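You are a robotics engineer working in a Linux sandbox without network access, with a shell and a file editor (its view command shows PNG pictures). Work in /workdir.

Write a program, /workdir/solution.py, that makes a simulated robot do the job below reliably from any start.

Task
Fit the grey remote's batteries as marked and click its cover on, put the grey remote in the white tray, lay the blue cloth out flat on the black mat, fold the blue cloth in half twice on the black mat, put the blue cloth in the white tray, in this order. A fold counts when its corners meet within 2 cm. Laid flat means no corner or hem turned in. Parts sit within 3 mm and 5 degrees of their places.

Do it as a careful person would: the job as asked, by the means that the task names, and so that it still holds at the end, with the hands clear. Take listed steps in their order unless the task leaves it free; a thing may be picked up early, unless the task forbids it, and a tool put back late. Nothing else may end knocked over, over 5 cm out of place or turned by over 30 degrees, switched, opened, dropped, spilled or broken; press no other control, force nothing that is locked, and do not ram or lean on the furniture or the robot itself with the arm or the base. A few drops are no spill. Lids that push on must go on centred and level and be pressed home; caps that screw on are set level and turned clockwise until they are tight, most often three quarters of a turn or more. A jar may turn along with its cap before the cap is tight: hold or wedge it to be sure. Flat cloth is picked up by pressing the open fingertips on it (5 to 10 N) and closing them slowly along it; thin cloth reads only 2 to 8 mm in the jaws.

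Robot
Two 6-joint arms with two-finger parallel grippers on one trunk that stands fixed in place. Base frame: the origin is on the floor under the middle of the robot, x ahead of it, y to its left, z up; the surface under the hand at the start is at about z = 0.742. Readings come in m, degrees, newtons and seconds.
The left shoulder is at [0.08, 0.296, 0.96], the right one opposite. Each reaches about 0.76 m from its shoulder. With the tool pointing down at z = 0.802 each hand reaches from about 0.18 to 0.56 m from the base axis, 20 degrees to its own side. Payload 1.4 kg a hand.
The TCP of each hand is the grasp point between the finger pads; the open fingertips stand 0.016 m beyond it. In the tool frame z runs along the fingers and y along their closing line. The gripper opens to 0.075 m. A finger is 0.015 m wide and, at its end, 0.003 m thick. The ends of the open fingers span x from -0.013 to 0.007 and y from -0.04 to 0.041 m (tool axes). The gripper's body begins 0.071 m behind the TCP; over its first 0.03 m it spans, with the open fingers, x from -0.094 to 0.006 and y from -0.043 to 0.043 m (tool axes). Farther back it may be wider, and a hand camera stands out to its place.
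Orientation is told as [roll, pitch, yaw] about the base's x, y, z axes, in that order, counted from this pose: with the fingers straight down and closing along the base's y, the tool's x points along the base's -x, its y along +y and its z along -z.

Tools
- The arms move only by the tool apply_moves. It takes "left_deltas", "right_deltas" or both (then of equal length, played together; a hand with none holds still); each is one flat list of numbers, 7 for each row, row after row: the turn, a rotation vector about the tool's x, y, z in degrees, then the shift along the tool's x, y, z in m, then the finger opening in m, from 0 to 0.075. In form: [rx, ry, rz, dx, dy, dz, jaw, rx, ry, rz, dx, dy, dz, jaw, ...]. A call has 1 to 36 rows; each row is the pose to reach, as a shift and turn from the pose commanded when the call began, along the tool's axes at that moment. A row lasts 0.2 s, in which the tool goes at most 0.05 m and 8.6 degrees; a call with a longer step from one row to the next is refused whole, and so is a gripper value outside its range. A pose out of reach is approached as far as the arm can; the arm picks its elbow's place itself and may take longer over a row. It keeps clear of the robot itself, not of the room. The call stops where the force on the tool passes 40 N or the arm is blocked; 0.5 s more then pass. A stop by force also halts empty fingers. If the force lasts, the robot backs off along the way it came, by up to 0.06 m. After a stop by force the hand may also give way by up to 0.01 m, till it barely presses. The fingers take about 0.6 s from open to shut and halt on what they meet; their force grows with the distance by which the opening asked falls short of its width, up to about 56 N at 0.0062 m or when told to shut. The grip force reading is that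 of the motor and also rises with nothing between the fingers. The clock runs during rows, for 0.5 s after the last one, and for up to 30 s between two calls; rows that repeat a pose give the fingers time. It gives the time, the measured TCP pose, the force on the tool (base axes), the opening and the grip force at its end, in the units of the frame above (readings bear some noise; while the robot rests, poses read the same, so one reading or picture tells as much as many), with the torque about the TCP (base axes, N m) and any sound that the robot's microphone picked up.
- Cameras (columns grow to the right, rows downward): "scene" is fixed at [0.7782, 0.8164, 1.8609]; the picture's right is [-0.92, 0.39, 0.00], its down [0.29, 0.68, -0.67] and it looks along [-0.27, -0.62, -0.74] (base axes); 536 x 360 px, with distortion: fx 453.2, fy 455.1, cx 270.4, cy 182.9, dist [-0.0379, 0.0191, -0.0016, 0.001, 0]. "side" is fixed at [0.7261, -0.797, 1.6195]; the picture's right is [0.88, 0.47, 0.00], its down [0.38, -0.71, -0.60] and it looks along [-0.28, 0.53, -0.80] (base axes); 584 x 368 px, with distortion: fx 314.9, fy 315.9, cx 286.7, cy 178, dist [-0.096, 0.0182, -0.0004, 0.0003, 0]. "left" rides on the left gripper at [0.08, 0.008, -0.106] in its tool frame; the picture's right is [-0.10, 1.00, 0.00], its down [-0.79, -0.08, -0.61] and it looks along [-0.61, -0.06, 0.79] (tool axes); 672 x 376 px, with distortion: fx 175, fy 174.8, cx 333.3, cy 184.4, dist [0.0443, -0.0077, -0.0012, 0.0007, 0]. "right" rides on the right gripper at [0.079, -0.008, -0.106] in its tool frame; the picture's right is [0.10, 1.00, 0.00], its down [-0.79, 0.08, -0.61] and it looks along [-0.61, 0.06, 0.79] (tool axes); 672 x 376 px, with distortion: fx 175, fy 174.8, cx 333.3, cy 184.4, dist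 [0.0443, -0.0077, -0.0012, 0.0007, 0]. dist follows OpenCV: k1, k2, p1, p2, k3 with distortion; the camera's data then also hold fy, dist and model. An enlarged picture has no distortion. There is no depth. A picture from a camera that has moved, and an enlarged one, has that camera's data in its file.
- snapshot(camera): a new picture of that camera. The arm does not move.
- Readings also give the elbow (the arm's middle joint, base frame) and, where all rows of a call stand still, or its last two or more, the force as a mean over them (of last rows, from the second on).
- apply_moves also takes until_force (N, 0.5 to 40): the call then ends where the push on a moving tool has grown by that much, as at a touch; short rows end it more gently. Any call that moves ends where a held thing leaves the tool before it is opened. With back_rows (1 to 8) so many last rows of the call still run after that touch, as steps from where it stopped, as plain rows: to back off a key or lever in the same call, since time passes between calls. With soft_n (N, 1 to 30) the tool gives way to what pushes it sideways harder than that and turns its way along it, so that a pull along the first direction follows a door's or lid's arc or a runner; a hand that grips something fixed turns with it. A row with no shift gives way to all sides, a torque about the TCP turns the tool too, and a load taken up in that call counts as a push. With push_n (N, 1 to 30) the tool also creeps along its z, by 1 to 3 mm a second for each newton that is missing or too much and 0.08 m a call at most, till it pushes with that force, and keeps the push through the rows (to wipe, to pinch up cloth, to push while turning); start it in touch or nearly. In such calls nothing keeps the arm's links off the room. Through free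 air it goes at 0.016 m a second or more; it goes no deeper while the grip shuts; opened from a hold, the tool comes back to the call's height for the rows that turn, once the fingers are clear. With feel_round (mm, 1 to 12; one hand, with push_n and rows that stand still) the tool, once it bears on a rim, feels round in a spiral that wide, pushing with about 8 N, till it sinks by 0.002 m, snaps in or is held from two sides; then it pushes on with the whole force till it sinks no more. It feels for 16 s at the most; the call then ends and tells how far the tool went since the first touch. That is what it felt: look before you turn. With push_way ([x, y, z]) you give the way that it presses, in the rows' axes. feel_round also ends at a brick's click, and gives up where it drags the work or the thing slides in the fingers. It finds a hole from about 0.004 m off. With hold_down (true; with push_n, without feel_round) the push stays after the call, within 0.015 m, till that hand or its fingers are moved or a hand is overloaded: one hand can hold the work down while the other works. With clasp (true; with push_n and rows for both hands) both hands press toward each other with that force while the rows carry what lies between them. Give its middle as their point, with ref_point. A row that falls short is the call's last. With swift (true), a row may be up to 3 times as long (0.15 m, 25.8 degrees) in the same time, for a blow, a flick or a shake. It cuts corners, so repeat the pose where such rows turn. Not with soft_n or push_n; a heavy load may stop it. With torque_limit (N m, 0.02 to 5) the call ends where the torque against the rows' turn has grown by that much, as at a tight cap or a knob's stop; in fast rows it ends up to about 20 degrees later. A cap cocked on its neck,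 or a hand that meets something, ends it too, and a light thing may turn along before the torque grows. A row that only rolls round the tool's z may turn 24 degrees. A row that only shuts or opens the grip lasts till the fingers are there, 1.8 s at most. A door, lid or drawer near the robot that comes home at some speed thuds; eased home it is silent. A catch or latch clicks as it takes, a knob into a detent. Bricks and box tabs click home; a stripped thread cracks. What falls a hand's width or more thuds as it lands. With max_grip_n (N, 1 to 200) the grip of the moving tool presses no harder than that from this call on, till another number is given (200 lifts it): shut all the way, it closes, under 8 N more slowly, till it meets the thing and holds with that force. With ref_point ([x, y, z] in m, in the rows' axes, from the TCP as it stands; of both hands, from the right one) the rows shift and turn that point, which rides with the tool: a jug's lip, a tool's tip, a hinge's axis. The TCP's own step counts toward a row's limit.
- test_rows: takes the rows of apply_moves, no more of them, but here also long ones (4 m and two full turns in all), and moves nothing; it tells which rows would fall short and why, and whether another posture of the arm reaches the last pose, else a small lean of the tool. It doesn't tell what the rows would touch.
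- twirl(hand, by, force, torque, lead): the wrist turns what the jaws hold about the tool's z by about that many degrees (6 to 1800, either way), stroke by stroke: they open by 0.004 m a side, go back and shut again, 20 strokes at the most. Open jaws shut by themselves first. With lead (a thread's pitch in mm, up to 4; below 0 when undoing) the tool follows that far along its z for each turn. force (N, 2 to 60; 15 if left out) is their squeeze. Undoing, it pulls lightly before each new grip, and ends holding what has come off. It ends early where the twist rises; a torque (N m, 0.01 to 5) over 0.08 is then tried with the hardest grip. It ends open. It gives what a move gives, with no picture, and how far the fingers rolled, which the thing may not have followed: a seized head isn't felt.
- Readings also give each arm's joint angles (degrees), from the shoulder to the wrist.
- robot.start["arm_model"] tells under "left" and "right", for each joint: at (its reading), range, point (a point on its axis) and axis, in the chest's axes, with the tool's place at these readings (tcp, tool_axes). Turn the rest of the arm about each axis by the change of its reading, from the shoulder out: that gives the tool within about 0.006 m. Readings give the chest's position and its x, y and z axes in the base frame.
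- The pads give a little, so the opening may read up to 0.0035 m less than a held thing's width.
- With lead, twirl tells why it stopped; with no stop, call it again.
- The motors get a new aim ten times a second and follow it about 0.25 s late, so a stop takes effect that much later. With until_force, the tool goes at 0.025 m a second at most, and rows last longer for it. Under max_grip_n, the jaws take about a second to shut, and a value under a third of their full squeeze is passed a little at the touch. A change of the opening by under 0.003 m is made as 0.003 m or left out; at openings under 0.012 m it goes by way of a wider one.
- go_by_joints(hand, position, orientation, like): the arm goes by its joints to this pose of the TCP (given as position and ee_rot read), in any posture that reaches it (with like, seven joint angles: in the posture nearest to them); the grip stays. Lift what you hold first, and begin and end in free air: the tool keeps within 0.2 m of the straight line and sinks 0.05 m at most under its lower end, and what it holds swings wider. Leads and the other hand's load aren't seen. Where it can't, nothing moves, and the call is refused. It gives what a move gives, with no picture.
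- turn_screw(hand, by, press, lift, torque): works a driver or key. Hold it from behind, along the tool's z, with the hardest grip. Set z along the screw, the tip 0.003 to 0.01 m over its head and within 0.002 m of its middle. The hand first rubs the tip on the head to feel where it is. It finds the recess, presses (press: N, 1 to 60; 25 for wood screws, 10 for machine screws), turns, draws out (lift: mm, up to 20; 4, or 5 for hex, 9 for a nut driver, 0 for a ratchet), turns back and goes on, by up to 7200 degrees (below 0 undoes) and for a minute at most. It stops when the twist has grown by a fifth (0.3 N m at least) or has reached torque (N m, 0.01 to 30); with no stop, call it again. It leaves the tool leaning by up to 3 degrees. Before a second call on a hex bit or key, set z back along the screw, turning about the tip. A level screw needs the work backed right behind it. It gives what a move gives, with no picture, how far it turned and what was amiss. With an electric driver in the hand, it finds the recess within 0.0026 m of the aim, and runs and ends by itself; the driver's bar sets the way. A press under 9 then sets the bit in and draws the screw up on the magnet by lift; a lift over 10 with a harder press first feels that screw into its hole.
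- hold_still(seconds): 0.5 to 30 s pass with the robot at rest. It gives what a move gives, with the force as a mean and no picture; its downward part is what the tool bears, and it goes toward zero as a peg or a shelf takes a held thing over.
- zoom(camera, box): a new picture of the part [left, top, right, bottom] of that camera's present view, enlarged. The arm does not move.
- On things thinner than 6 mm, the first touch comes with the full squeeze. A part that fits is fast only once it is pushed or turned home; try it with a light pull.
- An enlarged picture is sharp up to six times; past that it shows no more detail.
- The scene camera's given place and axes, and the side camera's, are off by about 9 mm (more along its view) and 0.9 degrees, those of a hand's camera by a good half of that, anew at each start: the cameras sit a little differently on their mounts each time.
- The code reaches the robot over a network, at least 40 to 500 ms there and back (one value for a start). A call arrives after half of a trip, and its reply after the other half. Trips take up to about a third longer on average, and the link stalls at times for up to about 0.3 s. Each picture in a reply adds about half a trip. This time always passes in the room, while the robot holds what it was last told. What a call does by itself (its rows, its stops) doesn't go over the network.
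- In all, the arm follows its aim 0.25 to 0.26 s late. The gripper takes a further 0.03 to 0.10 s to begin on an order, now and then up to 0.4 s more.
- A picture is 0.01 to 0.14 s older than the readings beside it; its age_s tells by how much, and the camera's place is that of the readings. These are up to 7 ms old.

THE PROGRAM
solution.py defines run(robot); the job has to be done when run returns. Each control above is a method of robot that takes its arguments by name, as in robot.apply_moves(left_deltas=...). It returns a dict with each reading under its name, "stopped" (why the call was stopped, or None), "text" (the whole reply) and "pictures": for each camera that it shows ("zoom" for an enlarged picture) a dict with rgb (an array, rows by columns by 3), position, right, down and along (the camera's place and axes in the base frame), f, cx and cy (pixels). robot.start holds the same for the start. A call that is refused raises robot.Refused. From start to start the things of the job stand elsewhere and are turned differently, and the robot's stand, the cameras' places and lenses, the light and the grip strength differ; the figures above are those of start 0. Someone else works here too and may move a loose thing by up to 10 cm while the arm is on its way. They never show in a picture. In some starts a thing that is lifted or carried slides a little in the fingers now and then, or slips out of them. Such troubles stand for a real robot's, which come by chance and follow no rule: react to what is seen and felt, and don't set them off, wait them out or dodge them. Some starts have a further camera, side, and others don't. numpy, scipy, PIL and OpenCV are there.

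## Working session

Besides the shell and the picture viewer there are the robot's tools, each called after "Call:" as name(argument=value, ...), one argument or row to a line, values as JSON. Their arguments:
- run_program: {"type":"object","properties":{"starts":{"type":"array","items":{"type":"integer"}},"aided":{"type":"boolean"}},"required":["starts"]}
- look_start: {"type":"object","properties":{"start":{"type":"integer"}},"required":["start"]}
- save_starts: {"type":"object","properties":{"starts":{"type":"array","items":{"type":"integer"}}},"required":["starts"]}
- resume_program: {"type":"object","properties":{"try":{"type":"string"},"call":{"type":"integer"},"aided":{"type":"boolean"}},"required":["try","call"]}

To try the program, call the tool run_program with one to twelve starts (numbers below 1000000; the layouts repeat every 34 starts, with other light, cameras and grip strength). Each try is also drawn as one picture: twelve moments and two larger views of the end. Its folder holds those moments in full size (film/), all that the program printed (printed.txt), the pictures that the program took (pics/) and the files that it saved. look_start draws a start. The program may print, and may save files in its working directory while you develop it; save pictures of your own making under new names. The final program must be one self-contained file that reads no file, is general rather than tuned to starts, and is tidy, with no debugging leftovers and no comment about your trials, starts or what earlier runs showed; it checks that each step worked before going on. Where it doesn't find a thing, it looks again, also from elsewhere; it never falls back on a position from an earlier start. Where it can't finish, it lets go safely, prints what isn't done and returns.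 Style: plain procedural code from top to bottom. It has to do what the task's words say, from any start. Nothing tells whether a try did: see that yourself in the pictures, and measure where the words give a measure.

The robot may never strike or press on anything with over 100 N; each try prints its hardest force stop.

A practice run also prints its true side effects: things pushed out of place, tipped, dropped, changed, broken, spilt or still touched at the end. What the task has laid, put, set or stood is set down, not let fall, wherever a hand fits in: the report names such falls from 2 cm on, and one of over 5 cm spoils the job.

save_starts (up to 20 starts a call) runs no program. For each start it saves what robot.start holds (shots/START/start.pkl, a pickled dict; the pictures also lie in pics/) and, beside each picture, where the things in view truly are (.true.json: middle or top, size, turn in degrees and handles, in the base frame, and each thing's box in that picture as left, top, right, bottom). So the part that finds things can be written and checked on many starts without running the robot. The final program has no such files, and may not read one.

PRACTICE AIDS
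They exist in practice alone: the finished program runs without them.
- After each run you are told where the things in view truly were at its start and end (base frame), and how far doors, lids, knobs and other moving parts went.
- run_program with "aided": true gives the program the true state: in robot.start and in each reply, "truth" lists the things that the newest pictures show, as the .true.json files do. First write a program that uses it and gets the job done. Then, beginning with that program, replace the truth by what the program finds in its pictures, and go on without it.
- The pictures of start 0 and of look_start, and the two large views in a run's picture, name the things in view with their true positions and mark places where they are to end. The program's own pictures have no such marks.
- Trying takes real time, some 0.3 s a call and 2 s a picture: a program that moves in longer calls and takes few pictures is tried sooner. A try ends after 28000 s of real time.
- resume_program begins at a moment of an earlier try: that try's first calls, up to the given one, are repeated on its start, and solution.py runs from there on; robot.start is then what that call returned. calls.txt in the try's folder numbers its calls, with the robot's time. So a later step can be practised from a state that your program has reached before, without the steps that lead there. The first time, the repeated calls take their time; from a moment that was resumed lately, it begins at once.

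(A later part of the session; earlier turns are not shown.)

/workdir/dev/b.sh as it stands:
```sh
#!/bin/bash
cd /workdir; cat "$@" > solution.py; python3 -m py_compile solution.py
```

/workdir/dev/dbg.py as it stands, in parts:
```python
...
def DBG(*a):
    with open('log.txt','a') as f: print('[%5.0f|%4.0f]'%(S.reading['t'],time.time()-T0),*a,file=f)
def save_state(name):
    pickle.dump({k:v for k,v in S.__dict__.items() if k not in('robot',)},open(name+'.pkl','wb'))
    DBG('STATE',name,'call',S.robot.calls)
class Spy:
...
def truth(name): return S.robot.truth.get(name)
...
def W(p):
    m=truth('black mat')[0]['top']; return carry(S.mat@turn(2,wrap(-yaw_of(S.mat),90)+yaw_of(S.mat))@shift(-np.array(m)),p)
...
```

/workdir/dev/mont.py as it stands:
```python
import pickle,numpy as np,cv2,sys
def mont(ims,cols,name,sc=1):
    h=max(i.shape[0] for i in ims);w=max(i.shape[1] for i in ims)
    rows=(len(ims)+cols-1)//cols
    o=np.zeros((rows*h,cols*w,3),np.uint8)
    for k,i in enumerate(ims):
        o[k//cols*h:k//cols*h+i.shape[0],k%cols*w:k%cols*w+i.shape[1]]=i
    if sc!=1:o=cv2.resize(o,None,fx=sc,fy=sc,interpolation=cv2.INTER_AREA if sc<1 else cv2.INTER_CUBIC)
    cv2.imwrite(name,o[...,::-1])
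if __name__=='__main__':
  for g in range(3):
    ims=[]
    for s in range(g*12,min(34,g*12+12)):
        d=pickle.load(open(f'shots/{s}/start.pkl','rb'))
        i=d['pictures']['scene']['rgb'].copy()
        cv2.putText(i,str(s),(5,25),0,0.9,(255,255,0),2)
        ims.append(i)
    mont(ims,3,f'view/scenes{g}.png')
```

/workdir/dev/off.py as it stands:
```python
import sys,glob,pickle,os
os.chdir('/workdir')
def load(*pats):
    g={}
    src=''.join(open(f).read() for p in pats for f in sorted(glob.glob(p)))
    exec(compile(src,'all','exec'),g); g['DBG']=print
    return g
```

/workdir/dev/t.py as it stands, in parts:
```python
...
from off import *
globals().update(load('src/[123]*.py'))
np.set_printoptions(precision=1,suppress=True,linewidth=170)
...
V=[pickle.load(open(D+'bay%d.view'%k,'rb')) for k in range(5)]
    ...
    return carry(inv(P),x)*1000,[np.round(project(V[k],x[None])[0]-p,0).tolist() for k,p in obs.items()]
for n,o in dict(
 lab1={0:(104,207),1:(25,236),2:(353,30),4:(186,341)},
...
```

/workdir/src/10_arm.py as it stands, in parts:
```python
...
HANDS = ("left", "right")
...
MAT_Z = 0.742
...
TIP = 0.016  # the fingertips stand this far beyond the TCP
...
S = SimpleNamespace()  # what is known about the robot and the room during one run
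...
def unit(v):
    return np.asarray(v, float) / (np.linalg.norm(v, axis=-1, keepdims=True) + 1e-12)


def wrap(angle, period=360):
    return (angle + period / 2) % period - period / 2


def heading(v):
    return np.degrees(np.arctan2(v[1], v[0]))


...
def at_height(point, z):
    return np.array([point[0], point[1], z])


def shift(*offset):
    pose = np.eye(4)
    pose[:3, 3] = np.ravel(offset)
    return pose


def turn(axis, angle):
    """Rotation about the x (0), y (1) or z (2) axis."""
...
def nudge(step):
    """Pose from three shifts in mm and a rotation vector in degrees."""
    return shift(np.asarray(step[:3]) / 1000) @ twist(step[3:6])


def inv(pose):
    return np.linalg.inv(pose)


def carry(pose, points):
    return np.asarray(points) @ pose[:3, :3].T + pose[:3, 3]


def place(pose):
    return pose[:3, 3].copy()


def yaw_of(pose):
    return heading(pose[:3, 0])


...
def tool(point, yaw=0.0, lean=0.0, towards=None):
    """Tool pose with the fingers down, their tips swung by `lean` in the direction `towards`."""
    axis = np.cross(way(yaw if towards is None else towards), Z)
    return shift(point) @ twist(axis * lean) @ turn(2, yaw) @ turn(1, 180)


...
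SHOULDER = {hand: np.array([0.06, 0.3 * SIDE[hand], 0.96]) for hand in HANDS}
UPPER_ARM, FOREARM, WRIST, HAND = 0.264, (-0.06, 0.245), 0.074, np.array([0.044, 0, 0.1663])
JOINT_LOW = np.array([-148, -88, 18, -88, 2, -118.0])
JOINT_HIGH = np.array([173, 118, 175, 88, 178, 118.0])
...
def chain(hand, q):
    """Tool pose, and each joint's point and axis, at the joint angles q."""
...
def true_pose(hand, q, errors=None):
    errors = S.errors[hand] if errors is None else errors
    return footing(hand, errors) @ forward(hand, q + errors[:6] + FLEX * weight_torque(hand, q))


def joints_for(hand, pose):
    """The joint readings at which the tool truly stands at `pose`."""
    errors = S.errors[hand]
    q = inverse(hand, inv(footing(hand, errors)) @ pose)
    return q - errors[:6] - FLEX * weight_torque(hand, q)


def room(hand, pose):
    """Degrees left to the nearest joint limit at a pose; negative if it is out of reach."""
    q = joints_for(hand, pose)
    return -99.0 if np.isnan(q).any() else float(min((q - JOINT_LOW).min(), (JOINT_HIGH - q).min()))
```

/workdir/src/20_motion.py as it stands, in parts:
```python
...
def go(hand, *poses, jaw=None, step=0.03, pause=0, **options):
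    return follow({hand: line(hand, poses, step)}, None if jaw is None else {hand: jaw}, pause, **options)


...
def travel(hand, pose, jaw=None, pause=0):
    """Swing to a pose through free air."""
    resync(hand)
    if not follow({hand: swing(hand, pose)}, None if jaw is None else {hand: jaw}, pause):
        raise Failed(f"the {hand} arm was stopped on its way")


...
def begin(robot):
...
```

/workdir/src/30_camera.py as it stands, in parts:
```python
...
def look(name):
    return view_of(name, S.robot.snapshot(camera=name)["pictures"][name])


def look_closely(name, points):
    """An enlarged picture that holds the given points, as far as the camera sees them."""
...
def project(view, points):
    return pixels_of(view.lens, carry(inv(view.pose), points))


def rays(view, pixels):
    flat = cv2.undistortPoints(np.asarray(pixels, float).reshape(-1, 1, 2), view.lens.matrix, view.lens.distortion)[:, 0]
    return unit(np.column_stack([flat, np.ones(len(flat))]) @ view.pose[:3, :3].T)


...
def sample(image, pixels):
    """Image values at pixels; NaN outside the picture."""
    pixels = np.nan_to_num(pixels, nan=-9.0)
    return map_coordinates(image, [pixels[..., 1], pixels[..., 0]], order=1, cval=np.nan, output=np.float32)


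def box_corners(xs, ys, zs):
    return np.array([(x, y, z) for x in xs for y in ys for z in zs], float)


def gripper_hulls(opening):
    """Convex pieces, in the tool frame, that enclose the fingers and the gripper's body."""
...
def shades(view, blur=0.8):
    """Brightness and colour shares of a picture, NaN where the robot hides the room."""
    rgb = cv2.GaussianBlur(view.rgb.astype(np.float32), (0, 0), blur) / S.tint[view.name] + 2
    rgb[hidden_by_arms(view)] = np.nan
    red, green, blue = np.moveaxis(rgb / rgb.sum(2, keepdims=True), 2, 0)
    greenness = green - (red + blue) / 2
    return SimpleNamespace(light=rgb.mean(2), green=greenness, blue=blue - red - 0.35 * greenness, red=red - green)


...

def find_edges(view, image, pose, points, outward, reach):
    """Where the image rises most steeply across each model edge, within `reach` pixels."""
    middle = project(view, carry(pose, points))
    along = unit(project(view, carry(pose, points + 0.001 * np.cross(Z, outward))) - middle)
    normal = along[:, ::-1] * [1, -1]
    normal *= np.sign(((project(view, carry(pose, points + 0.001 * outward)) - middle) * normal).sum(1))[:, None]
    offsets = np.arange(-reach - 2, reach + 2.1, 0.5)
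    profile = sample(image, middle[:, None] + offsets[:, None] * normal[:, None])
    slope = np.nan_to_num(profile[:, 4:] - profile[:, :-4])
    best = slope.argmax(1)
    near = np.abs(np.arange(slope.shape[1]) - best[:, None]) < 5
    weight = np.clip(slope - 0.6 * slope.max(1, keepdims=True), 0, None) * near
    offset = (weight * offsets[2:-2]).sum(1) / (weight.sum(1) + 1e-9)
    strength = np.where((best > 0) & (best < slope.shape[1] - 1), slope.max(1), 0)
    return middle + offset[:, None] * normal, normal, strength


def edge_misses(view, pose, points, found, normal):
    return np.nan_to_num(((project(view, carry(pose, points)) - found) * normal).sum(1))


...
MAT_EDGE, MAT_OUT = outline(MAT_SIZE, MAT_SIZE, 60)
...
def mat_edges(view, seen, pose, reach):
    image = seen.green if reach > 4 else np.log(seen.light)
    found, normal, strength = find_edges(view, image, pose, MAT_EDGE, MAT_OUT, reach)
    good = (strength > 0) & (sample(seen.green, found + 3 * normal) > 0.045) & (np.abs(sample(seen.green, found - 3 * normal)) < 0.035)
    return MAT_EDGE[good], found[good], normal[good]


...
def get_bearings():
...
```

View /workdir/view/a.png

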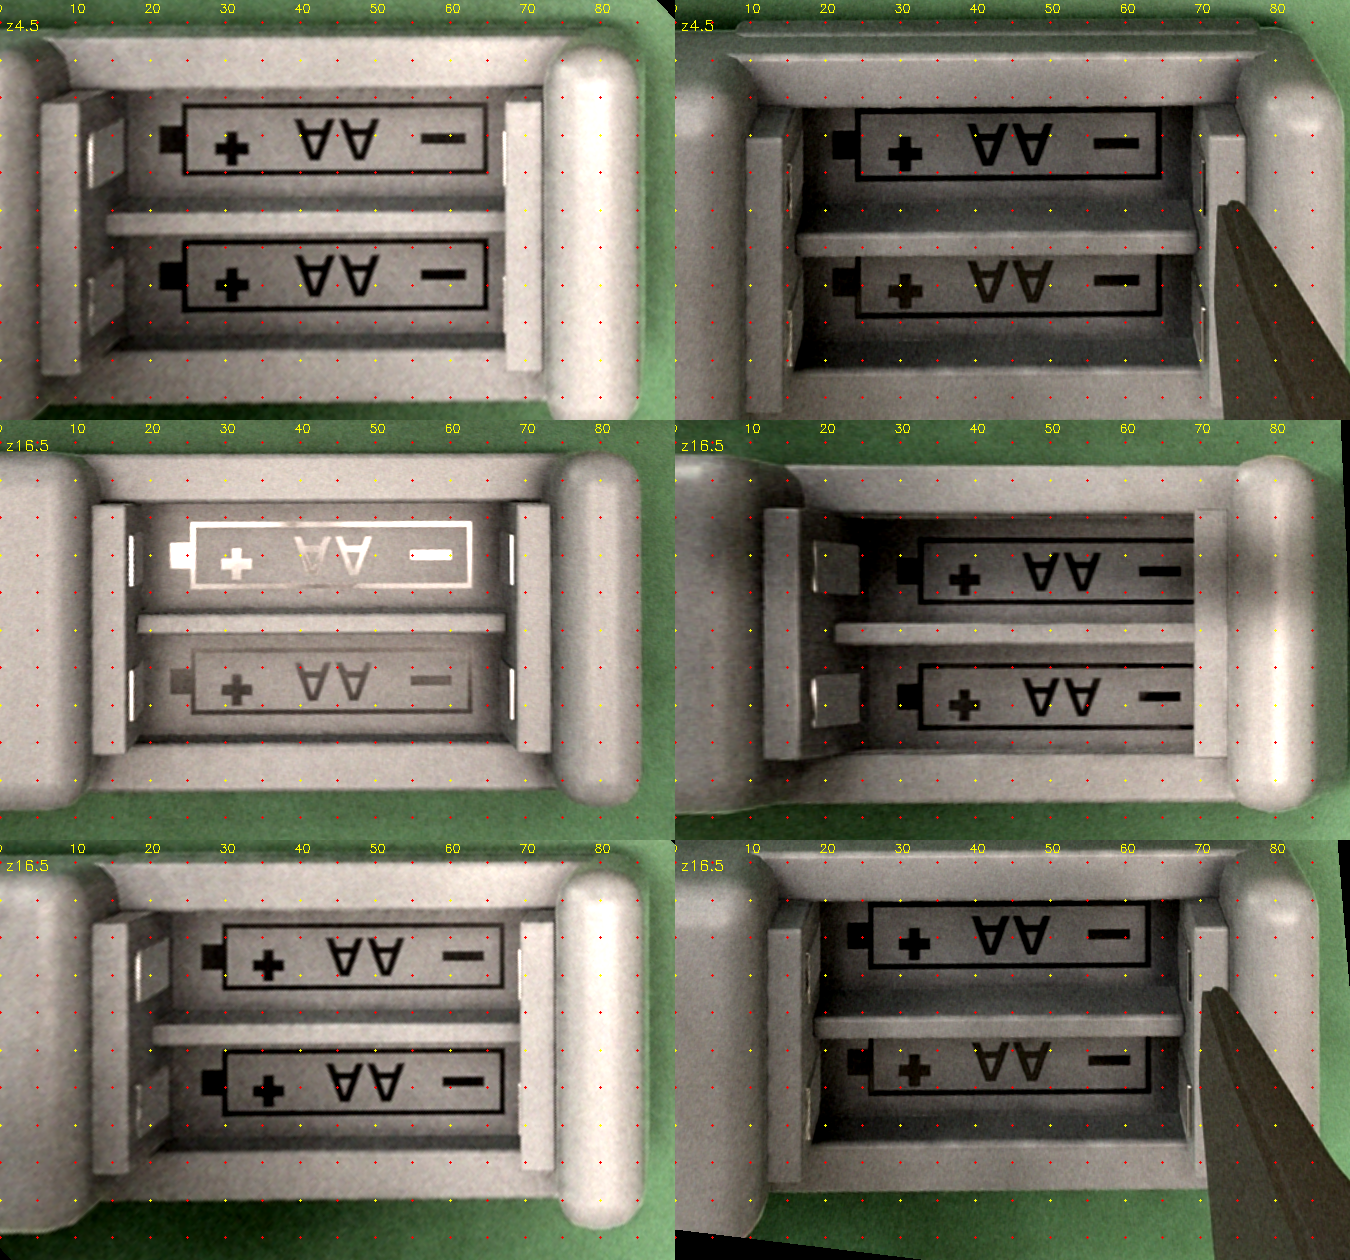

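```bash
cd /workdir; python3 - <<'EOF'
s=open('src/30_camera.py').read()
a=s.index('def find_edges(');b=s.index('def edge_misses(')
s=s[:a]+'''def find_edges(image, middle, normal, reach):
    """Where the image rises most steeply along each normal, within `reach` pixels, and by how much."""
    offsets = np.arange(-reach - 2, reach + 2.1, 0.5)
    profile = sample(image, middle[:, None] + offsets[:, None] * normal[:, None])
    slope = np.nan_to_num(profile[:, 4:] - profile[:, :-4])
    best = slope.argmax(1)
    near = np.abs(np.arange(slope.shape[1]) - best[:, None]) < 5
    weight = np.clip(slope - 0.6 * slope.max(1, keepdims=True), 0, None) * near
    offset = (weight * offsets[2:-2]).sum(1) / (weight.sum(1) + 1e-9)
    usable = (best > 0) & (best < slope.shape[1] - 1) & np.isfinite(profile).all(1)
    return middle + offset[:, None] * normal, np.where(usable, slope.max(1), 0)


'''+s[b:]
s=s.replace('''    found, normal, strength = find_edges(view, image, pose, MAT_EDGE, MAT_OUT, reach)
''','''    middle = project(view, carry(pose, MAT_EDGE))
    along = unit(project(view, carry(pose, MAT_EDGE + 0.001 * np.cross(Z, MAT_OUT))) - middle)
    normal = along[:, ::-1] * [-1, 1]
    found, strength = find_edges(image, middle, normal, reach)
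''')
s=s.replace('''    return SimpleNamespace(light=rgb.mean(2), green=greenness, blue=blue - red - 0.35 * greenness, red=red - green)''',
'''    return SimpleNamespace(light=rgb.mean(2), green=greenness, blue=blue - red - 0.35 * greenness, red=red - green,
                           pale=rgb.min(2) / np.nanpercentile(rgb[::4, ::4, 1], 80),
                           scarlet=(rgb[..., 0] - 1.5 * rgb[..., 1]).clip(0) / 150)''')
open('src/30_camera.py','w').write(s)
EOF
cat > src/40_parts.py <<'EOF'
# ---------------------------------------------------------------- fitting the rigid things to pictures

def patch(shade, xs, ys, zs):
    """A box or rectangle, given in mm, that stands out from its surroundings in one of the shades."""
    return SimpleNamespace(shade=shade, points=box_corners(xs, ys, zs) / 1000)


def rod(shade, xs, radius):
    ring = np.radians(np.arange(0, 360, 7.5))
    points = [(x, radius * np.cos(a), radius * np.sin(a)) for x in xs for a in ring]
    return SimpleNamespace(shade=shade, points=np.array(points) / 1000)


def silhouette(view, pose, piece, spacing=5):
    """Points of a convex piece along its outline in a picture, their pixels and the inward normals."""
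    pixels = project(view, carry(pose, piece.points))
    if not np.isfinite(pixels).all():
        return np.zeros((0, 3)), np.zeros((0, 2)), np.zeros((0, 2))
    hull = cv2.convexHull(pixels.astype(np.float32), returnPoints=False)[:, 0]
    hull = np.r_[hull, hull[0]]
    sides = np.diff(pixels[hull], axis=0)
    length = np.r_[0, np.cumsum(np.linalg.norm(sides, axis=1))]
    stations = np.arange(spacing / 2, length[-1], spacing)
    points = np.column_stack([np.interp(stations, length, piece.points[hull, k]) for k in range(3)])
    normal = unit(sides)[np.searchsorted(length, stations) - 1][:, ::-1] * [-1, 1]
    return points, project(view, carry(pose, points)), normal


def piece_edges(view, pose, pieces, reach):
    """The edges found in a picture within `reach` metres of the pieces' outlines, and how many were looked for."""
    if not hasattr(view, "seen"):
        view.seen = shades(view)
    scale = view.lens.matrix[0, 0] / carry(inv(view.pose), place(pose))[2]
    rows, sought = [], 0
    for piece in pieces:
        points, middle, normal = silhouette(view, pose, piece)
        image = getattr(view.seen, piece.shade)
        found, strength = find_edges(image, middle, normal, np.clip(np.round(reach * scale), 2, 40))
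        rows.append(np.column_stack([points, found, normal, np.minimum(strength / 0.1, 1) / scale * 1000])[strength > 0.025])
        sought += np.isfinite(sample(image, middle)).sum()
    rows = np.vstack(rows)
    return (rows[:, :3], rows[:, 3:5], rows[:, 5:7]), rows[:, 7], sought


def fit_pose(views, pieces, pose, spread, reaches=(0.004, 0.002, 0.001, 0.0007)):
    """Refine a thing's pose on its edges. spread: how far it may be off, in mm and degrees along its own axes.

    Returns the pose and the share of the edges in view that agree with it."""
    step, spread = np.zeros(6), np.asarray(spread, float)

    def misses(step, reach):
        trial = pose @ nudge(step * spread)
        off = np.concatenate([edge_misses(view, trial, *edges) * weight for view, (edges, weight, _) in zip(views, sightings)])
        soft = 250 * reach
        return np.r_[np.sign(off) * np.sqrt(np.log1p((off / soft) ** 2)), step]

    for reach in reaches:
        sightings = [piece_edges(view, pose @ nudge(step * spread), pieces, reach) for view in views]
        fit = least_squares(misses, step, args=(reach,), max_nfev=15)
        step = fit.x
    return pose @ nudge(step * spread), (np.abs(fit.fun[:-6]) < 0.9).sum() / max(sum(s[2] for s in sightings), 30)


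EOF
cat >> dev/dbg.py <<'EOF'
def overlay(view,things,name=None):
    im=view.rgb[...,::-1].copy()
    for pose,pieces in things:
        for piece in pieces:
            for p in silhouette(view,pose,piece,4)[1]:
                if np.isfinite(p).all(): cv2.circle(im,tuple(np.round(p).astype(int).tolist()),0,(0,255,255),-1)
    if name: cv2.imwrite(name+'.png',im)
    return im
EOF
cat > dev/t2.py <<'EOF'
exec(open('/workdir/dev/t.py').read().split('for n,o in dict')[0].replace("'src/[123]*.py'","'src/[1234]*.py','dev/dbg.py'"))
np.set_printoptions(precision=2)
P=P@nudge([0,-1.8,3.5,0,-0.6,0.35])
V+=[pickle.load(open(D+'%s.view'%k,'rb')) for k in ('cov0','all0','all1','all2','all3','all4')]
# params: label x0,x1,hy ; walls xin,xout,hy,z ; rib hx,hy,z ; side yin,yout,z
def model(p):
    c=43
    return [patch('pale',(p[0],p[1]),(-p[2],p[2]),[22]),patch('pale',(c-p[4],c-p[3]),(-p[5],p[5]),[p[6]]),patch('pale',(c+p[3],c+p[4]),(-p[5],p[5]),[p[6]]),
            patch('pale',(c-26,c+26),(-p[7],p[7]),[p[8]]),patch('pale',(c-31,c+31),(p[9],p[10]),[p[11]]),patch('pale',(c-31,c+31),(-p[9],-p[10]),[p[11]])]
p=np.array([-52,-9,11,26.1,30.5,16.5,16.5,1.2,11.8,16.3,22.4,13.5]);poses=[P]*len(V)
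for it,reach in enumerate((.002,.0015,.001,.0007,.0007)):
    M=model(p);data=[]
    for v,q in zip(V,poses):
        for k,m in enumerate(M):
            (pts,f,n),w,_=piece_edges(v,q,[m],reach)
            lo,hi=m.points.min(0),m.points.max(0)
            data.append((V.index(v) if False else [id(x) for x in V].index(id(v)),k,(pts-lo)/(hi-lo+1e-9),f,n,w))
    def res(x):
        M=model(x[:12]);G=P@nudge(x[12:18]);out=[x[18:]/np.tile([.5,.5,.5,.1,.1,.1],len(V))*.1]
        for i,k,u,f,n,w in data:
            lo,hi=M[k].points.min(0),M[k].points.max(0)
            out.append(edge_misses(V[i],G@nudge(x[18+6*i:24+6*i]),lo+u*(hi-lo),f,n)*w)
        return np.concatenate(out)
    x=least_squares(res,np.r_[p,np.zeros(6+6*len(V))] if it==0 else x,loss='cauchy',f_scale=reach*200,max_nfev=8).x
    p=x[:12];poses=[P@nudge(x[12:18])@nudge(x[18+6*i:24+6*i]) for i in range(len(V))]
    print(p,x[12:18])
print(x[18:].reshape(-1,6))
from mont import mont
cv2.imwrite('view/a.png',np.vstack([np.hstack([overlay(V[i],[(poses[i],model(p))]) for i in r]) for r in((0,1),(3,4))]))
EOF
OMP_NUM_THREADS=1 python3 dev/t2.py
```

```text
[-51.96  -8.73  10.98  26.19  30.57  16.49  16.91   1.34  12.27  16.72  23.09  12.27] [-0.25  0.08 -0.5   0.57  0.39  0.23]
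[-51.83  -8.74  10.92  26.16  30.53  16.53  17.39   1.35  12.19  17.    23.52  10.84] [-0.34 -0.01 -0.66  0.13  0.65  0.16]
[-51.82  -8.74  10.97  26.17  30.54  16.53  17.39   1.35  12.1   17.03  23.53  10.73] [-0.33 -0.06 -0.65  0.1   0.65  0.16]
[-51.82  -8.74  11.02  26.19  30.54  16.52  17.37   1.36  12.02  17.04  23.53  10.64] [-0.33 -0.05 -0.64  0.04  0.64  0.12]
[-51.99  -8.95  11.04  26.33  30.71  16.7   17.04   1.37  11.19  17.17  23.69   9.8 ] [-0.43 -0.34 -1.1  -0.17  0.5   0.12]
[[ 0.12  0.25 -0.2   0.3  -0.05  0.07]
 [ 0.31 -0.66  0.45 -0.37 -0.01 -0.04]
 [ 0.45  0.08  0.3   0.07 -0.12  0.18]
 [-0.5  -0.14  0.36  0.    0.3  -0.08]
 [-0.01  0.21 -0.08  0.02  0.11 -0.01]
 [ 0.24 -0.03  0.22 -0.    0.03  0.03]
 [-0.16  0.24 -0.34  0.01  0.65 -0.06]
 [-0.01 -0.53 -0.23 -0.41  0.   -0.05]
 [-0.02 -0.09  0.39 -0.    0.5   0.18]
 [-0.2   0.08 -0.39 -0.01 -0.05 -0.05]
 [-0.22  0.16 -1.1  -0.04 -0.05  0.04]]
```

View /workdir/view/a.png

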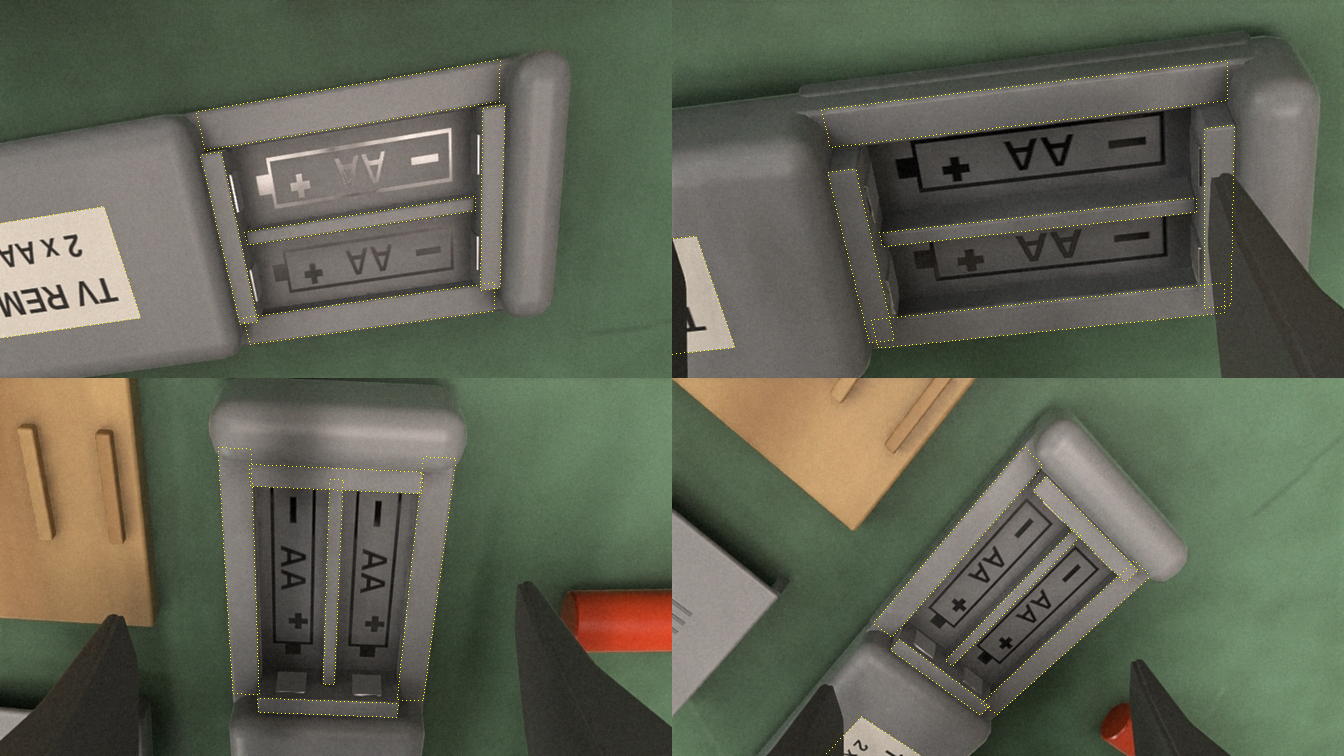

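```bash
cd /workdir
cat > dev/t2.py <<'EOF'
import sys;sys.path.insert(0,'/workdir/dev')
from off import *
globals().update(load('src/[1234]*.py'))
out=[]
for st,n in((0,'scene'),(0,'side'),(9,'scene'),(27,'scene')):
    v=pickle.load(open('runs/026_start%d/%s.view'%(st,n),'rb'));im=cv2.resize(v.rgb[...,::-1],None,fx=2,fy=2,interpolation=cv2.INTER_CUBIC)
    im=(255*(im/255.)**.6).astype(np.uint8)
    for x,col in((.1,(0,255,255)),(.15,(0,0,255))):
        for y in np.arange(-.4,.41,.05):
            for z in(.92,.74):
                p=project(v,np.array([[x,y,z]]))[0]*2
                if np.isfinite(p).all(): cv2.circle(im,tuple(p.astype(int).tolist()),2 if z>.8 else 1,col,-1)
    c=(project(v,np.array([[.12,0,.85]]))[0]*2).astype(int);im=cv2.copyMakeBorder(im,400,400,400,400,0)
    out.append(im[c[1]+150:c[1]+650,c[0]+70:c[0]+730])
cv2.imwrite('view/a.png',np.vstack([np.hstack(out[:2]),np.hstack(out[2:])]))
EOF
python3 dev/t2.py
```

```text
(no output)
```

View /workdir/view/a.png

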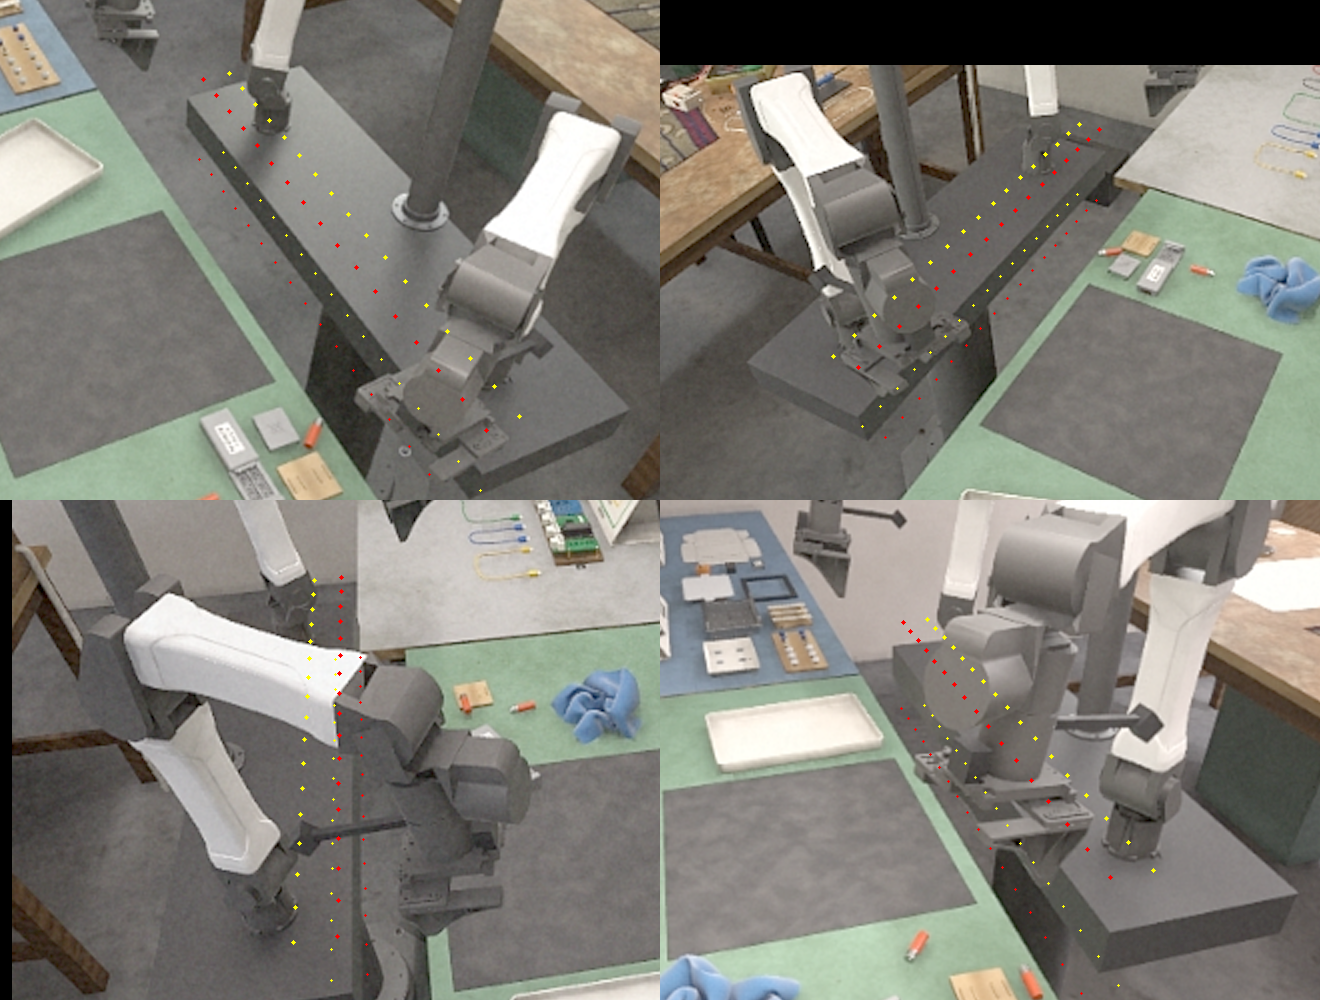

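```bash
cd /workdir; cat > dev/t2.py <<'EOF'
import sys;sys.path.insert(0,'/workdir/dev')
from off import *
globals().update(load('src/[1234]*.py'))
np.set_printoptions(precision=3,suppress=True)
def vw(st,n):
    v=pickle.load(open('runs/026_start%d/%s.view'%(st,n),'rb'));v.c=(project(v,np.array([[.12,0,.85]]))[0]*2).astype(int);return v
def tri(obs):
    A=np.zeros((3,3));bb=np.zeros(3)
    for v,p,T in obs:
        d=T[:3,:3]@rays(v,[(np.array(p)+v.c+[70-400,150-400])/2])[0];M=np.eye(3)-np.outer(d,d);A+=M;bb+=M@carry(T,place(v.pose))
    return np.linalg.solve(A,bb)
a,b,c,d=vw(0,'scene'),vw(0,'side'),vw(9,'scene'),vw(27,'scene');I=np.eye(4)
print(tri([(a,(187,97),I),(b,(203,418),I),(d,(233,148),I)]),tri([(a,(187,120),I),(b,(209,438),I)]),tri([(a,(628,409),I),(d,(636,395),I)]))
def T(v,st,h):
    S.__dict__.update(pickle.load(open('runs/026_start%d/cal.pkl'%st,'rb')));return inv(true_pose(h,v.arms[h][0]))
print('stick',tri([(a,(541,343),T(a,0,'left')),(c,(304,333),T(c,9,'right')),(d,(489,222),T(d,27,'left')),(d,(238,19),T(d,27,'right'))]))
print('stick',tri([(a,(541,343),T(a,0,'left')),(d,(489,222),T(d,27,'left'))]),tri([(c,(304,333),T(c,9,'right')),(d,(238,19),T(d,27,'right'))]))
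EOF
python3 dev/t2.py
```

```text
[ 0.164 -0.439  0.856] [ 0.164 -0.441  0.804] [-0.08   0.425  0.866]
stick [ 0.091  0.01  -0.122]
stick [ 0.089  0.016 -0.125] [ 0.087 -0.002 -0.123]
```

```bash
cd /workdir
cat >> src/10_arm.py <<'EOF'
def box_corners(xs, ys, zs):
    return np.array([(x, y, z) for x in xs for y in ys for z in zs], float)


def balls(hand, q):
    """The hand and the links of an arm as balls: rows of centre and radius, in the frame of the readings."""
    pose, points, _ = chain(hand, q + S.errors[hand][:6])
    body = np.vstack([np.insert(box_corners((-0.07, -0.02), (-0.02, 0.02), (-0.095, -0.125)), 3, 0.028, 1),
                      np.insert(box_corners([-0.01], (-0.03, 0.03), (-0.025, -0.05)), 3, 0.014, 1),
                      [(0.09, 0, -0.122, 0.02), (0.05, 0, -0.135, 0.014), (-0.044, 0, -0.166, 0.045)]])
    joints = np.vstack([points[0] - 0.08 * Z, points[1:5]])
    links = np.vstack([np.linspace(a, b, count) for a, b, count in zip(joints, joints[1:], (3, 7, 7, 2))])
    return np.column_stack([carry(pose, body[:, :3]), body[:, 3]]), np.insert(links, 3, 0.04, 1)


def apart(a, b):
    return (np.linalg.norm(a[:, None, :3] - b[:, :3], axis=2) - a[:, 3:] - b[:, 3]).min()


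def clearance(hand, pose):
    """How far the hand at a pose stays from the robot's platform, its own arm's foot and the table."""
    body, links = balls(hand, joints_for(hand, pose))
    platform = np.linalg.norm(body[:, :3] - np.clip(body[:, :3], *PLATFORM), axis=1) - body[:, 3]
    return min(platform.min(), apart(body, links[:10]), (body[:, 2] - body[:, 3]).min() - MAT_Z)


def reachable(hand, pose, margin=4):
    return room(hand, pose) > margin and clearance(hand, pose) > 0.008


EOF
python3 - <<'EOF'
s=open('/workdir/src/30_camera.py').read()
s=s.replace('''def box_corners(xs, ys, zs):
    return np.array([(x, y, z) for x in xs for y in ys for z in zs], float)


''','')
open('/workdir/src/30_camera.py','w').write(s)
s=open('/workdir/src/10_arm.py').read()
s=s.replace('''JOINT_LOW =''','''PLATFORM = np.array([[-0.1, -0.44, 0.805], [0.165, 0.44, 0.86]])  # the slab that carries the arms
JOINT_LOW =''',1)
open('/workdir/src/10_arm.py','w').write(s)
EOF
cat > dev/e9.py <<'EOF'
@guard
def run(robot):
    robot=Spy(robot); begin(robot); get_bearings()
    save_state('cal')
    region=box_corners((.17,.62),(-.1,.55),(.75,))
    views=[look_closely(n,region) for n in S.fixed]+[look(h) for h in HANDS]
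    travel('left',tool([.29,.16,1.0],-10,10),pause=2);views.append(look('left'))
    T={n:[(W(np.array(t.get('centre',t.get('top')))),t['yaw']+yaw_of(S.mat),t.get('tilt')) for t in truth(n) or []] for n in('grey remote','red battery','battery cover','white tray')}
    close=[]
    for n,back in(('grey remote',.02),('red battery',0),('battery cover',0)):
        for p,yaw,_ in T[n]:
            c=[(abs(pitch)+abs(roll)+.05*abs(wrap(yaw+f-heading(p-SHOULDER['left']))),shift(at_height(p,.80))@turn(2,yaw+f)@shift(back,0,0)@turn(1,pitch)@turn(0,roll)@turn(1,180)@shift(0,0,-TIP)) for f in(0,180) for pitch in(0,15,-15,30,-30) for roll in(0,15,-15)]
            c=[x for x in c if reachable('left',x[1])]
            if not c: DBG('none',n,p,yaw);continue
            cost,pose=min(c,key=lambda x:x[0]);DBG(n,round(cost))
            travel('left',shift(0,0,.05)@pose,.03 if 'red' in n else .06);go('left',pose,pause=2)
            hl=.09 if 'remote' in n else .045
            close.append((n,p,yaw,look_closely('left',carry(shift(p)@turn(2,yaw),box_corners((-hl,hl),(-.035,.035),(0,))))))
            go('left',shift(0,0,.06)@pose)
    pickle.dump((views,T,close),open('data.pkl','wb'))
EOF
dev/b.sh src/[1234]*.py dev/dbg.py dev/e9.py
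```

```text
(no output)
```

Call:
run_program(
  starts=[9,12,18,20,26,27,31,14],
  aided=true,
)

```text
start 9: the program ran to its end; ended at 102 s after 59 calls; force stops 0; side effects: none; picture: runs/029_start9/film.png
truly, at the start (base frame, m): grey remote middle [0.404, 0.045, 0.753], turned 116.0 degrees; red battery middle [0.354, 0.203, 0.755], turned 95.0 degrees; red battery middle [0.46, 0.181, 0.747], turned -167.0 degrees; battery cover middle [0.297, 0.072, 0.746], turned -79.0 degrees; white tray top [0.504, -0.526, 0.744], turned -90.0 degrees; blue cloth middle [0.615, 0.141, 0.767], its own corners [[0.514, 0.179, 0.749], [0.556, 0.065, 0.741], [0.679, 0.111, 0.741], [0.604, 0.243, 0.741]], 21% lying open; black mat top [0.486, -0.18, 0.742], turned -90.0 degrees; battery rest middle [0.371, 0.237, 0.745], turned -84.0 degrees
truly, at the end (base frame, m): grey remote middle [0.404, 0.045, 0.753], turned 116.0 degrees; red battery middle [0.354, 0.203, 0.755], turned 95.0 degrees; red battery middle [0.46, 0.181, 0.747], turned -167.0 degrees; battery cover middle [0.297, 0.072, 0.746], turned -79.0 degrees; white tray top [0.504, -0.526, 0.744], turned -90.0 degrees; blue cloth middle [0.615, 0.141, 0.767], its own corners [[0.514, 0.179, 0.749], [0.556, 0.065, 0.741], [0.679, 0.111, 0.741], [0.604, 0.243, 0.741]], 21% lying open; black mat top [0.486, -0.18, 0.742], turned -90.0 degrees; battery rest middle [0.371, 0.237, 0.745], turned -84.0 degrees; white tray middle [0.504, -0.526, 0.752], turned -90.0 degrees

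start 12: the program ran to its end; ended at 104 s after 53 calls; force stops 0; side effects: none; picture: runs/029_start12/film.png
truly, at the start (base frame, m): grey remote middle [0.362, 0.276, 0.751], turned -86.0 degrees; red battery middle [0.295, 0.444, 0.747], turned 165.0 degrees; red battery middle [0.194, 0.224, 0.747], turned 14.0 degrees; battery cover middle [0.235, 0.164, 0.746], turned 91.0 degrees; white tray top [0.383, -0.463, 0.744], turned -81.0 degrees; blue cloth middle [0.57, 0.272, 0.76], its own corners [[0.472, 0.312, 0.741], [0.492, 0.195, 0.741], [0.627, 0.244, 0.741], [0.556, 0.346, 0.741]], 25% lying open; black mat top [0.386, -0.08, 0.742], turned -90.0 degrees; battery rest middle [0.219, 0.3, 0.745], turned -90.0 degrees
truly, at the end (base frame, m): grey remote middle [0.362, 0.276, 0.751], turned -86.0 degrees; red battery middle [0.295, 0.444, 0.747], turned 165.0 degrees; red battery middle [0.194, 0.224, 0.747], turned 14.0 degrees; battery cover middle [0.235, 0.164, 0.746], turned 91.0 degrees; white tray top [0.383, -0.463, 0.744], turned -81.0 degrees; blue cloth middle [0.57, 0.272, 0.76], its own corners [[0.472, 0.312, 0.741], [0.492, 0.195, 0.741], [0.627, 0.244, 0.741], [0.556, 0.346, 0.741]], 25% lying open; black mat top [0.386, -0.08, 0.742], turned -90.0 degrees; battery rest middle [0.219, 0.3, 0.745], turned -90.0 degrees; white tray middle [0.383, -0.463, 0.752], turned -81.0 degrees; round lens middle [0.286, -0.755, 0.758], turned -90.0 degrees; round lens middle [0.236, -0.755, 0.758], turned -90.0 degrees; round lens middle [0.286, -0.795, 0.758], turned -90.0 degrees; round lens middle [0.236, -0.795, 0.758], turned -90.0 degrees

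start 18: the program ran to its end; ended at 112 s after 59 calls; force stops 0; side effects: none; picture: runs/029_start18/film.png
truly, at the start (base frame, m): grey remote middle [0.308, 0.123, 0.751], turned -86.0 degrees; red battery middle [0.226, 0.297, 0.747], turned -169.0 degrees; red battery middle [0.195, 0.137, 0.747], turned 93.0 degrees; battery cover middle [0.214, 0.052, 0.747], turned 23.0 degrees; white tray top [0.354, -0.569, 0.744], turned -89.0 degrees; blue cloth middle [0.554, 0.18, 0.759], its own corners [[0.432, 0.194, 0.748], [0.468, 0.107, 0.741], [0.625, 0.167, 0.744], [0.522, 0.231, 0.749]], 24% lying open; black mat top [0.386, -0.18, 0.742], turned -90.0 degrees; battery rest middle [0.203, 0.22, 0.745], turned -79.0 degrees
truly, at the end (base frame, m): grey remote middle [0.308, 0.123, 0.751], turned -86.0 degrees; red battery middle [0.226, 0.297, 0.747], turned -169.0 degrees; red battery middle [0.195, 0.137, 0.747], turned 93.0 degrees; battery cover middle [0.214, 0.052, 0.747], turned 23.0 degrees; white tray top [0.354, -0.569, 0.744], turned -89.0 degrees; blue cloth middle [0.554, 0.18, 0.759], its own corners [[0.432, 0.194, 0.748], [0.468, 0.107, 0.741], [0.625, 0.167, 0.744], [0.522, 0.231, 0.749]], 24% lying open; black mat top [0.386, -0.18, 0.742], turned -90.0 degrees; battery rest middle [0.203, 0.22, 0.745], turned -79.0 degrees; white tray middle [0.354, -0.569, 0.752], turned -89.0 degrees

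start 20: the program ran to its end; ended at 112 s after 59 calls; force stops 0; side effects: none; picture: runs/029_start20/film.png
truly, at the start (base frame, m): grey remote middle [0.461, 0.243, 0.751], turned 89.0 degrees; red battery middle [0.346, 0.245, 0.754], turned 99.0 degrees; red battery middle [0.294, 0.325, 0.747], turned 33.0 degrees; battery cover middle [0.328, 0.156, 0.747], turned 58.0 degrees; white tray top [0.465, -0.462, 0.744], turned -75.0 degrees; blue cloth middle [0.657, 0.243, 0.766], its own corners [[0.554, 0.263, 0.749], [0.603, 0.159, 0.741], [0.717, 0.22, 0.743], [0.663, 0.336, 0.741]], 20% lying open; black mat top [0.486, -0.08, 0.742], turned -90.0 degrees; battery rest middle [0.376, 0.286, 0.745], turned -89.0 degrees
truly, at the end (base frame, m): grey remote middle [0.461, 0.243, 0.751], turned 89.0 degrees; red battery middle [0.346, 0.245, 0.754], turned 99.0 degrees; red battery middle [0.294, 0.325, 0.747], turned 33.0 degrees; battery cover middle [0.328, 0.156, 0.747], turned 58.0 degrees; white tray top [0.465, -0.462, 0.744], turned -75.0 degrees; blue cloth middle [0.657, 0.243, 0.766], its own corners [[0.554, 0.263, 0.749], [0.603, 0.159, 0.741], [0.717, 0.22, 0.743], [0.663, 0.336, 0.741]], 20% lying open; black mat top [0.486, -0.08, 0.742], turned -90.0 degrees; battery rest middle [0.376, 0.286, 0.745], turned -89.0 degrees; white tray middle [0.465, -0.462, 0.752], turned -75.0 degrees; round lens middle [0.336, -0.755, 0.758], turned -90.0 degrees; round lens middle [0.386, -0.755, 0.758], turned -90.0 degrees

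start 26: the program ran to its end; ended at 108 s after 57 calls; force stops 0; side effects: none; picture: runs/029_start26/film.png
truly, at the start (base frame, m): grey remote middle [0.338, 0.209, 0.751], turned -80.0 degrees; red battery middle [0.238, 0.169, 0.747], turned -60.0 degrees; red battery middle [0.272, 0.384, 0.747], turned 141.0 degrees; battery cover middle [0.195, 0.153, 0.746], turned -42.0 degrees; white tray top [0.394, -0.481, 0.744], turned -95.0 degrees; blue cloth middle [0.488, 0.231, 0.765], its own corners [[0.39, 0.281, 0.741], [0.418, 0.18, 0.744], [0.552, 0.18, 0.742], [0.45, 0.318, 0.741]], 21% lying open; black mat top [0.386, -0.13, 0.742], turned -90.0 degrees; battery rest middle [0.219, 0.25, 0.745], turned -90.0 degrees; white tray middle [0.394, -0.481, 0.752], turned -95.0 degrees
truly, at the end (base frame, m): grey remote middle [0.338, 0.209, 0.751], turned -80.0 degrees; red battery middle [0.238, 0.169, 0.747], turned -60.0 degrees; red battery middle [0.272, 0.384, 0.747], turned 141.0 degrees; battery cover middle [0.195, 0.153, 0.746], turned -42.0 degrees; white tray top [0.394, -0.481, 0.744], turned -95.0 degrees; blue cloth middle [0.488, 0.231, 0.765], its own corners [[0.39, 0.281, 0.741], [0.418, 0.18, 0.744], [0.552, 0.18, 0.742], [0.45, 0.318, 0.741]], 21% lying open; black mat top [0.386, -0.13, 0.742], turned -90.0 degrees; battery rest middle [0.219, 0.25, 0.745], turned -90.0 degrees; white tray middle [0.394, -0.481, 0.752], turned -95.0 degrees

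start 27: the program ran to its end; ended at 94 s after 57 calls; force stops 0; side effects: none; picture: runs/029_start27/film.png
truly, at the start (base frame, m): grey remote middle [0.381, 0.461, 0.751], turned 108.0 degrees; red battery middle [0.22, 0.387, 0.747], turned -94.0 degrees; red battery middle [0.335, 0.294, 0.747], turned 50.0 degrees; battery cover middle [0.263, 0.507, 0.746], turned 44.0 degrees; white tray top [0.395, -0.324, 0.744], turned -87.0 degrees; blue cloth middle [0.591, 0.357, 0.759], its own corners [[0.485, 0.419, 0.741], [0.5, 0.297, 0.741], [0.631, 0.311, 0.741], [0.595, 0.452, 0.748]], 27% lying open; black mat top [0.436, 0.02, 0.742], turned -90.0 degrees; battery rest middle [0.28, 0.389, 0.745], turned -92.0 degrees; white tray middle [0.395, -0.324, 0.752], turned -87.0 degrees
truly, at the end (base frame, m): grey remote middle [0.364, 0.385, 0.751], turned 120.0 degrees; red battery middle [0.22, 0.387, 0.747], turned -94.0 degrees; red battery middle [0.335, 0.294, 0.747], turned 50.0 degrees; battery cover middle [0.263, 0.507, 0.746], turned 44.0 degrees; white tray top [0.395, -0.324, 0.744], turned -87.0 degrees; blue cloth middle [0.591, 0.357, 0.759], its own corners [[0.485, 0.419, 0.741], [0.5, 0.297, 0.741], [0.631, 0.311, 0.741], [0.595, 0.452, 0.748]], 27% lying open; black mat top [0.436, 0.02, 0.742], turned -90.0 degrees; battery rest middle [0.279, 0.388, 0.745], turned -92.0 degrees; white tray middle [0.395, -0.324, 0.752], turned -87.0 degrees; round lens middle [0.286, -0.655, 0.758], turned -90.0 degrees; round lens middle [0.336, -0.655, 0.758], turned -90.0 degrees; round lens middle [0.286, -0.695, 0.758], turned -90.0 degrees; round lens middle [0.336, -0.695, 0.758], turned -90.0 degrees; round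 lens middle [0.286, -0.735, 0.758], turned -90.0 degrees; round lens middle [0.336, -0.735, 0.758], turned -90.0 degrees; peg board middle [0.311, -0.755, 0.748], turned -90.0 degrees

start 31: the program ran to its end; ended at 103 s after 60 calls; force stops 0; side effects: none; picture: runs/029_start31/film.png
truly, at the start (base frame, m): grey remote middle [0.475, 0.154, 0.752], turned -92.0 degrees; red battery middle [0.34, 0.311, 0.753], turned -95.0 degrees; red battery middle [0.512, 0.322, 0.747], turned -101.0 degrees; battery cover middle [0.386, 0.17, 0.746], turned 11.0 degrees; white tray top [0.502, -0.468, 0.744], turned -92.0 degrees; blue cloth middle [0.661, 0.203, 0.766], its own corners [[0.553, 0.231, 0.741], [0.614, 0.123, 0.741], [0.718, 0.169, 0.741], [0.639, 0.299, 0.741]], 21% lying open; black mat top [0.536, -0.13, 0.742], turned -90.0 degrees; battery rest middle [0.356, 0.265, 0.745], turned -90.0 degrees
truly, at the end (base frame, m): grey remote middle [0.475, 0.154, 0.752], turned -92.0 degrees; red battery middle [0.34, 0.311, 0.753], turned -95.0 degrees; red battery middle [0.512, 0.322, 0.747], turned -101.0 degrees; battery cover middle [0.386, 0.17, 0.746], turned 11.0 degrees; white tray top [0.502, -0.468, 0.744], turned -92.0 degrees; blue cloth middle [0.661, 0.203, 0.766], its own corners [[0.553, 0.231, 0.741], [0.614, 0.123, 0.741], [0.718, 0.169, 0.741], [0.639, 0.299, 0.741]], 21% lying open; black mat top [0.536, -0.13, 0.742], turned -90.0 degrees; battery rest middle [0.356, 0.265, 0.745], turned -90.0 degrees; white tray middle [0.502, -0.468, 0.752], turned -92.0 degrees

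start 14: the program ran to its end; ended at 108 s after 57 calls; force stops 0; side effects: none; picture: runs/029_start14/film.png
truly, at the start (base frame, m): grey remote middle [0.415, 0.453, 0.751], turned 96.0 degrees; red battery middle [0.252, 0.497, 0.747], turned -23.0 degrees; red battery middle [0.296, 0.246, 0.748], turned -79.0 degrees; battery cover middle [0.303, 0.319, 0.746], turned -171.0 degrees; white tray top [0.509, -0.366, 0.744], turned -76.0 degrees; blue cloth middle [0.606, 0.339, 0.761], its own corners [[0.537, 0.418, 0.741], [0.521, 0.295, 0.741], [0.633, 0.287, 0.741], [0.621, 0.434, 0.753]], 25% lying open; black mat top [0.436, 0.02, 0.742], turned -90.0 degrees; battery rest middle [0.269, 0.4, 0.745], turned -90.0 degrees
truly, at the end (base frame, m): grey remote middle [0.415, 0.453, 0.751], turned 96.0 degrees; red battery middle [0.252, 0.497, 0.747], turned -23.0 degrees; red battery middle [0.296, 0.246, 0.748], turned -79.0 degrees; battery cover middle [0.303, 0.319, 0.746], turned -171.0 degrees; white tray top [0.509, -0.366, 0.744], turned -76.0 degrees; blue cloth middle [0.606, 0.339, 0.761], its own corners [[0.537, 0.418, 0.741], [0.521, 0.295, 0.741], [0.633, 0.287, 0.741], [0.621, 0.434, 0.753]], 25% lying open; black mat top [0.436, 0.02, 0.742], turned -90.0 degrees; battery rest middle [0.269, 0.4, 0.745], turned -90.0 degrees; round lens middle [0.286, -0.655, 0.758], turned -90.0 degrees; round lens middle [0.336, -0.655, 0.758], turned -90.0 degrees; white tray middle [0.509, -0.366, 0.752], turned -76.0 degrees; round lens middle [0.286, -0.695, 0.758], turned -90.0 degrees; round lens middle [0.336, -0.695, 0.758], turned -90.0 degrees; round lens middle [0.286, -0.735, 0.758], turned -90.0 degrees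; round lens middle [0.336, -0.735, 0.758], turned -90.0 degrees; peg board middle [0.311, -0.755, 0.748], turned -90.0 degrees
```

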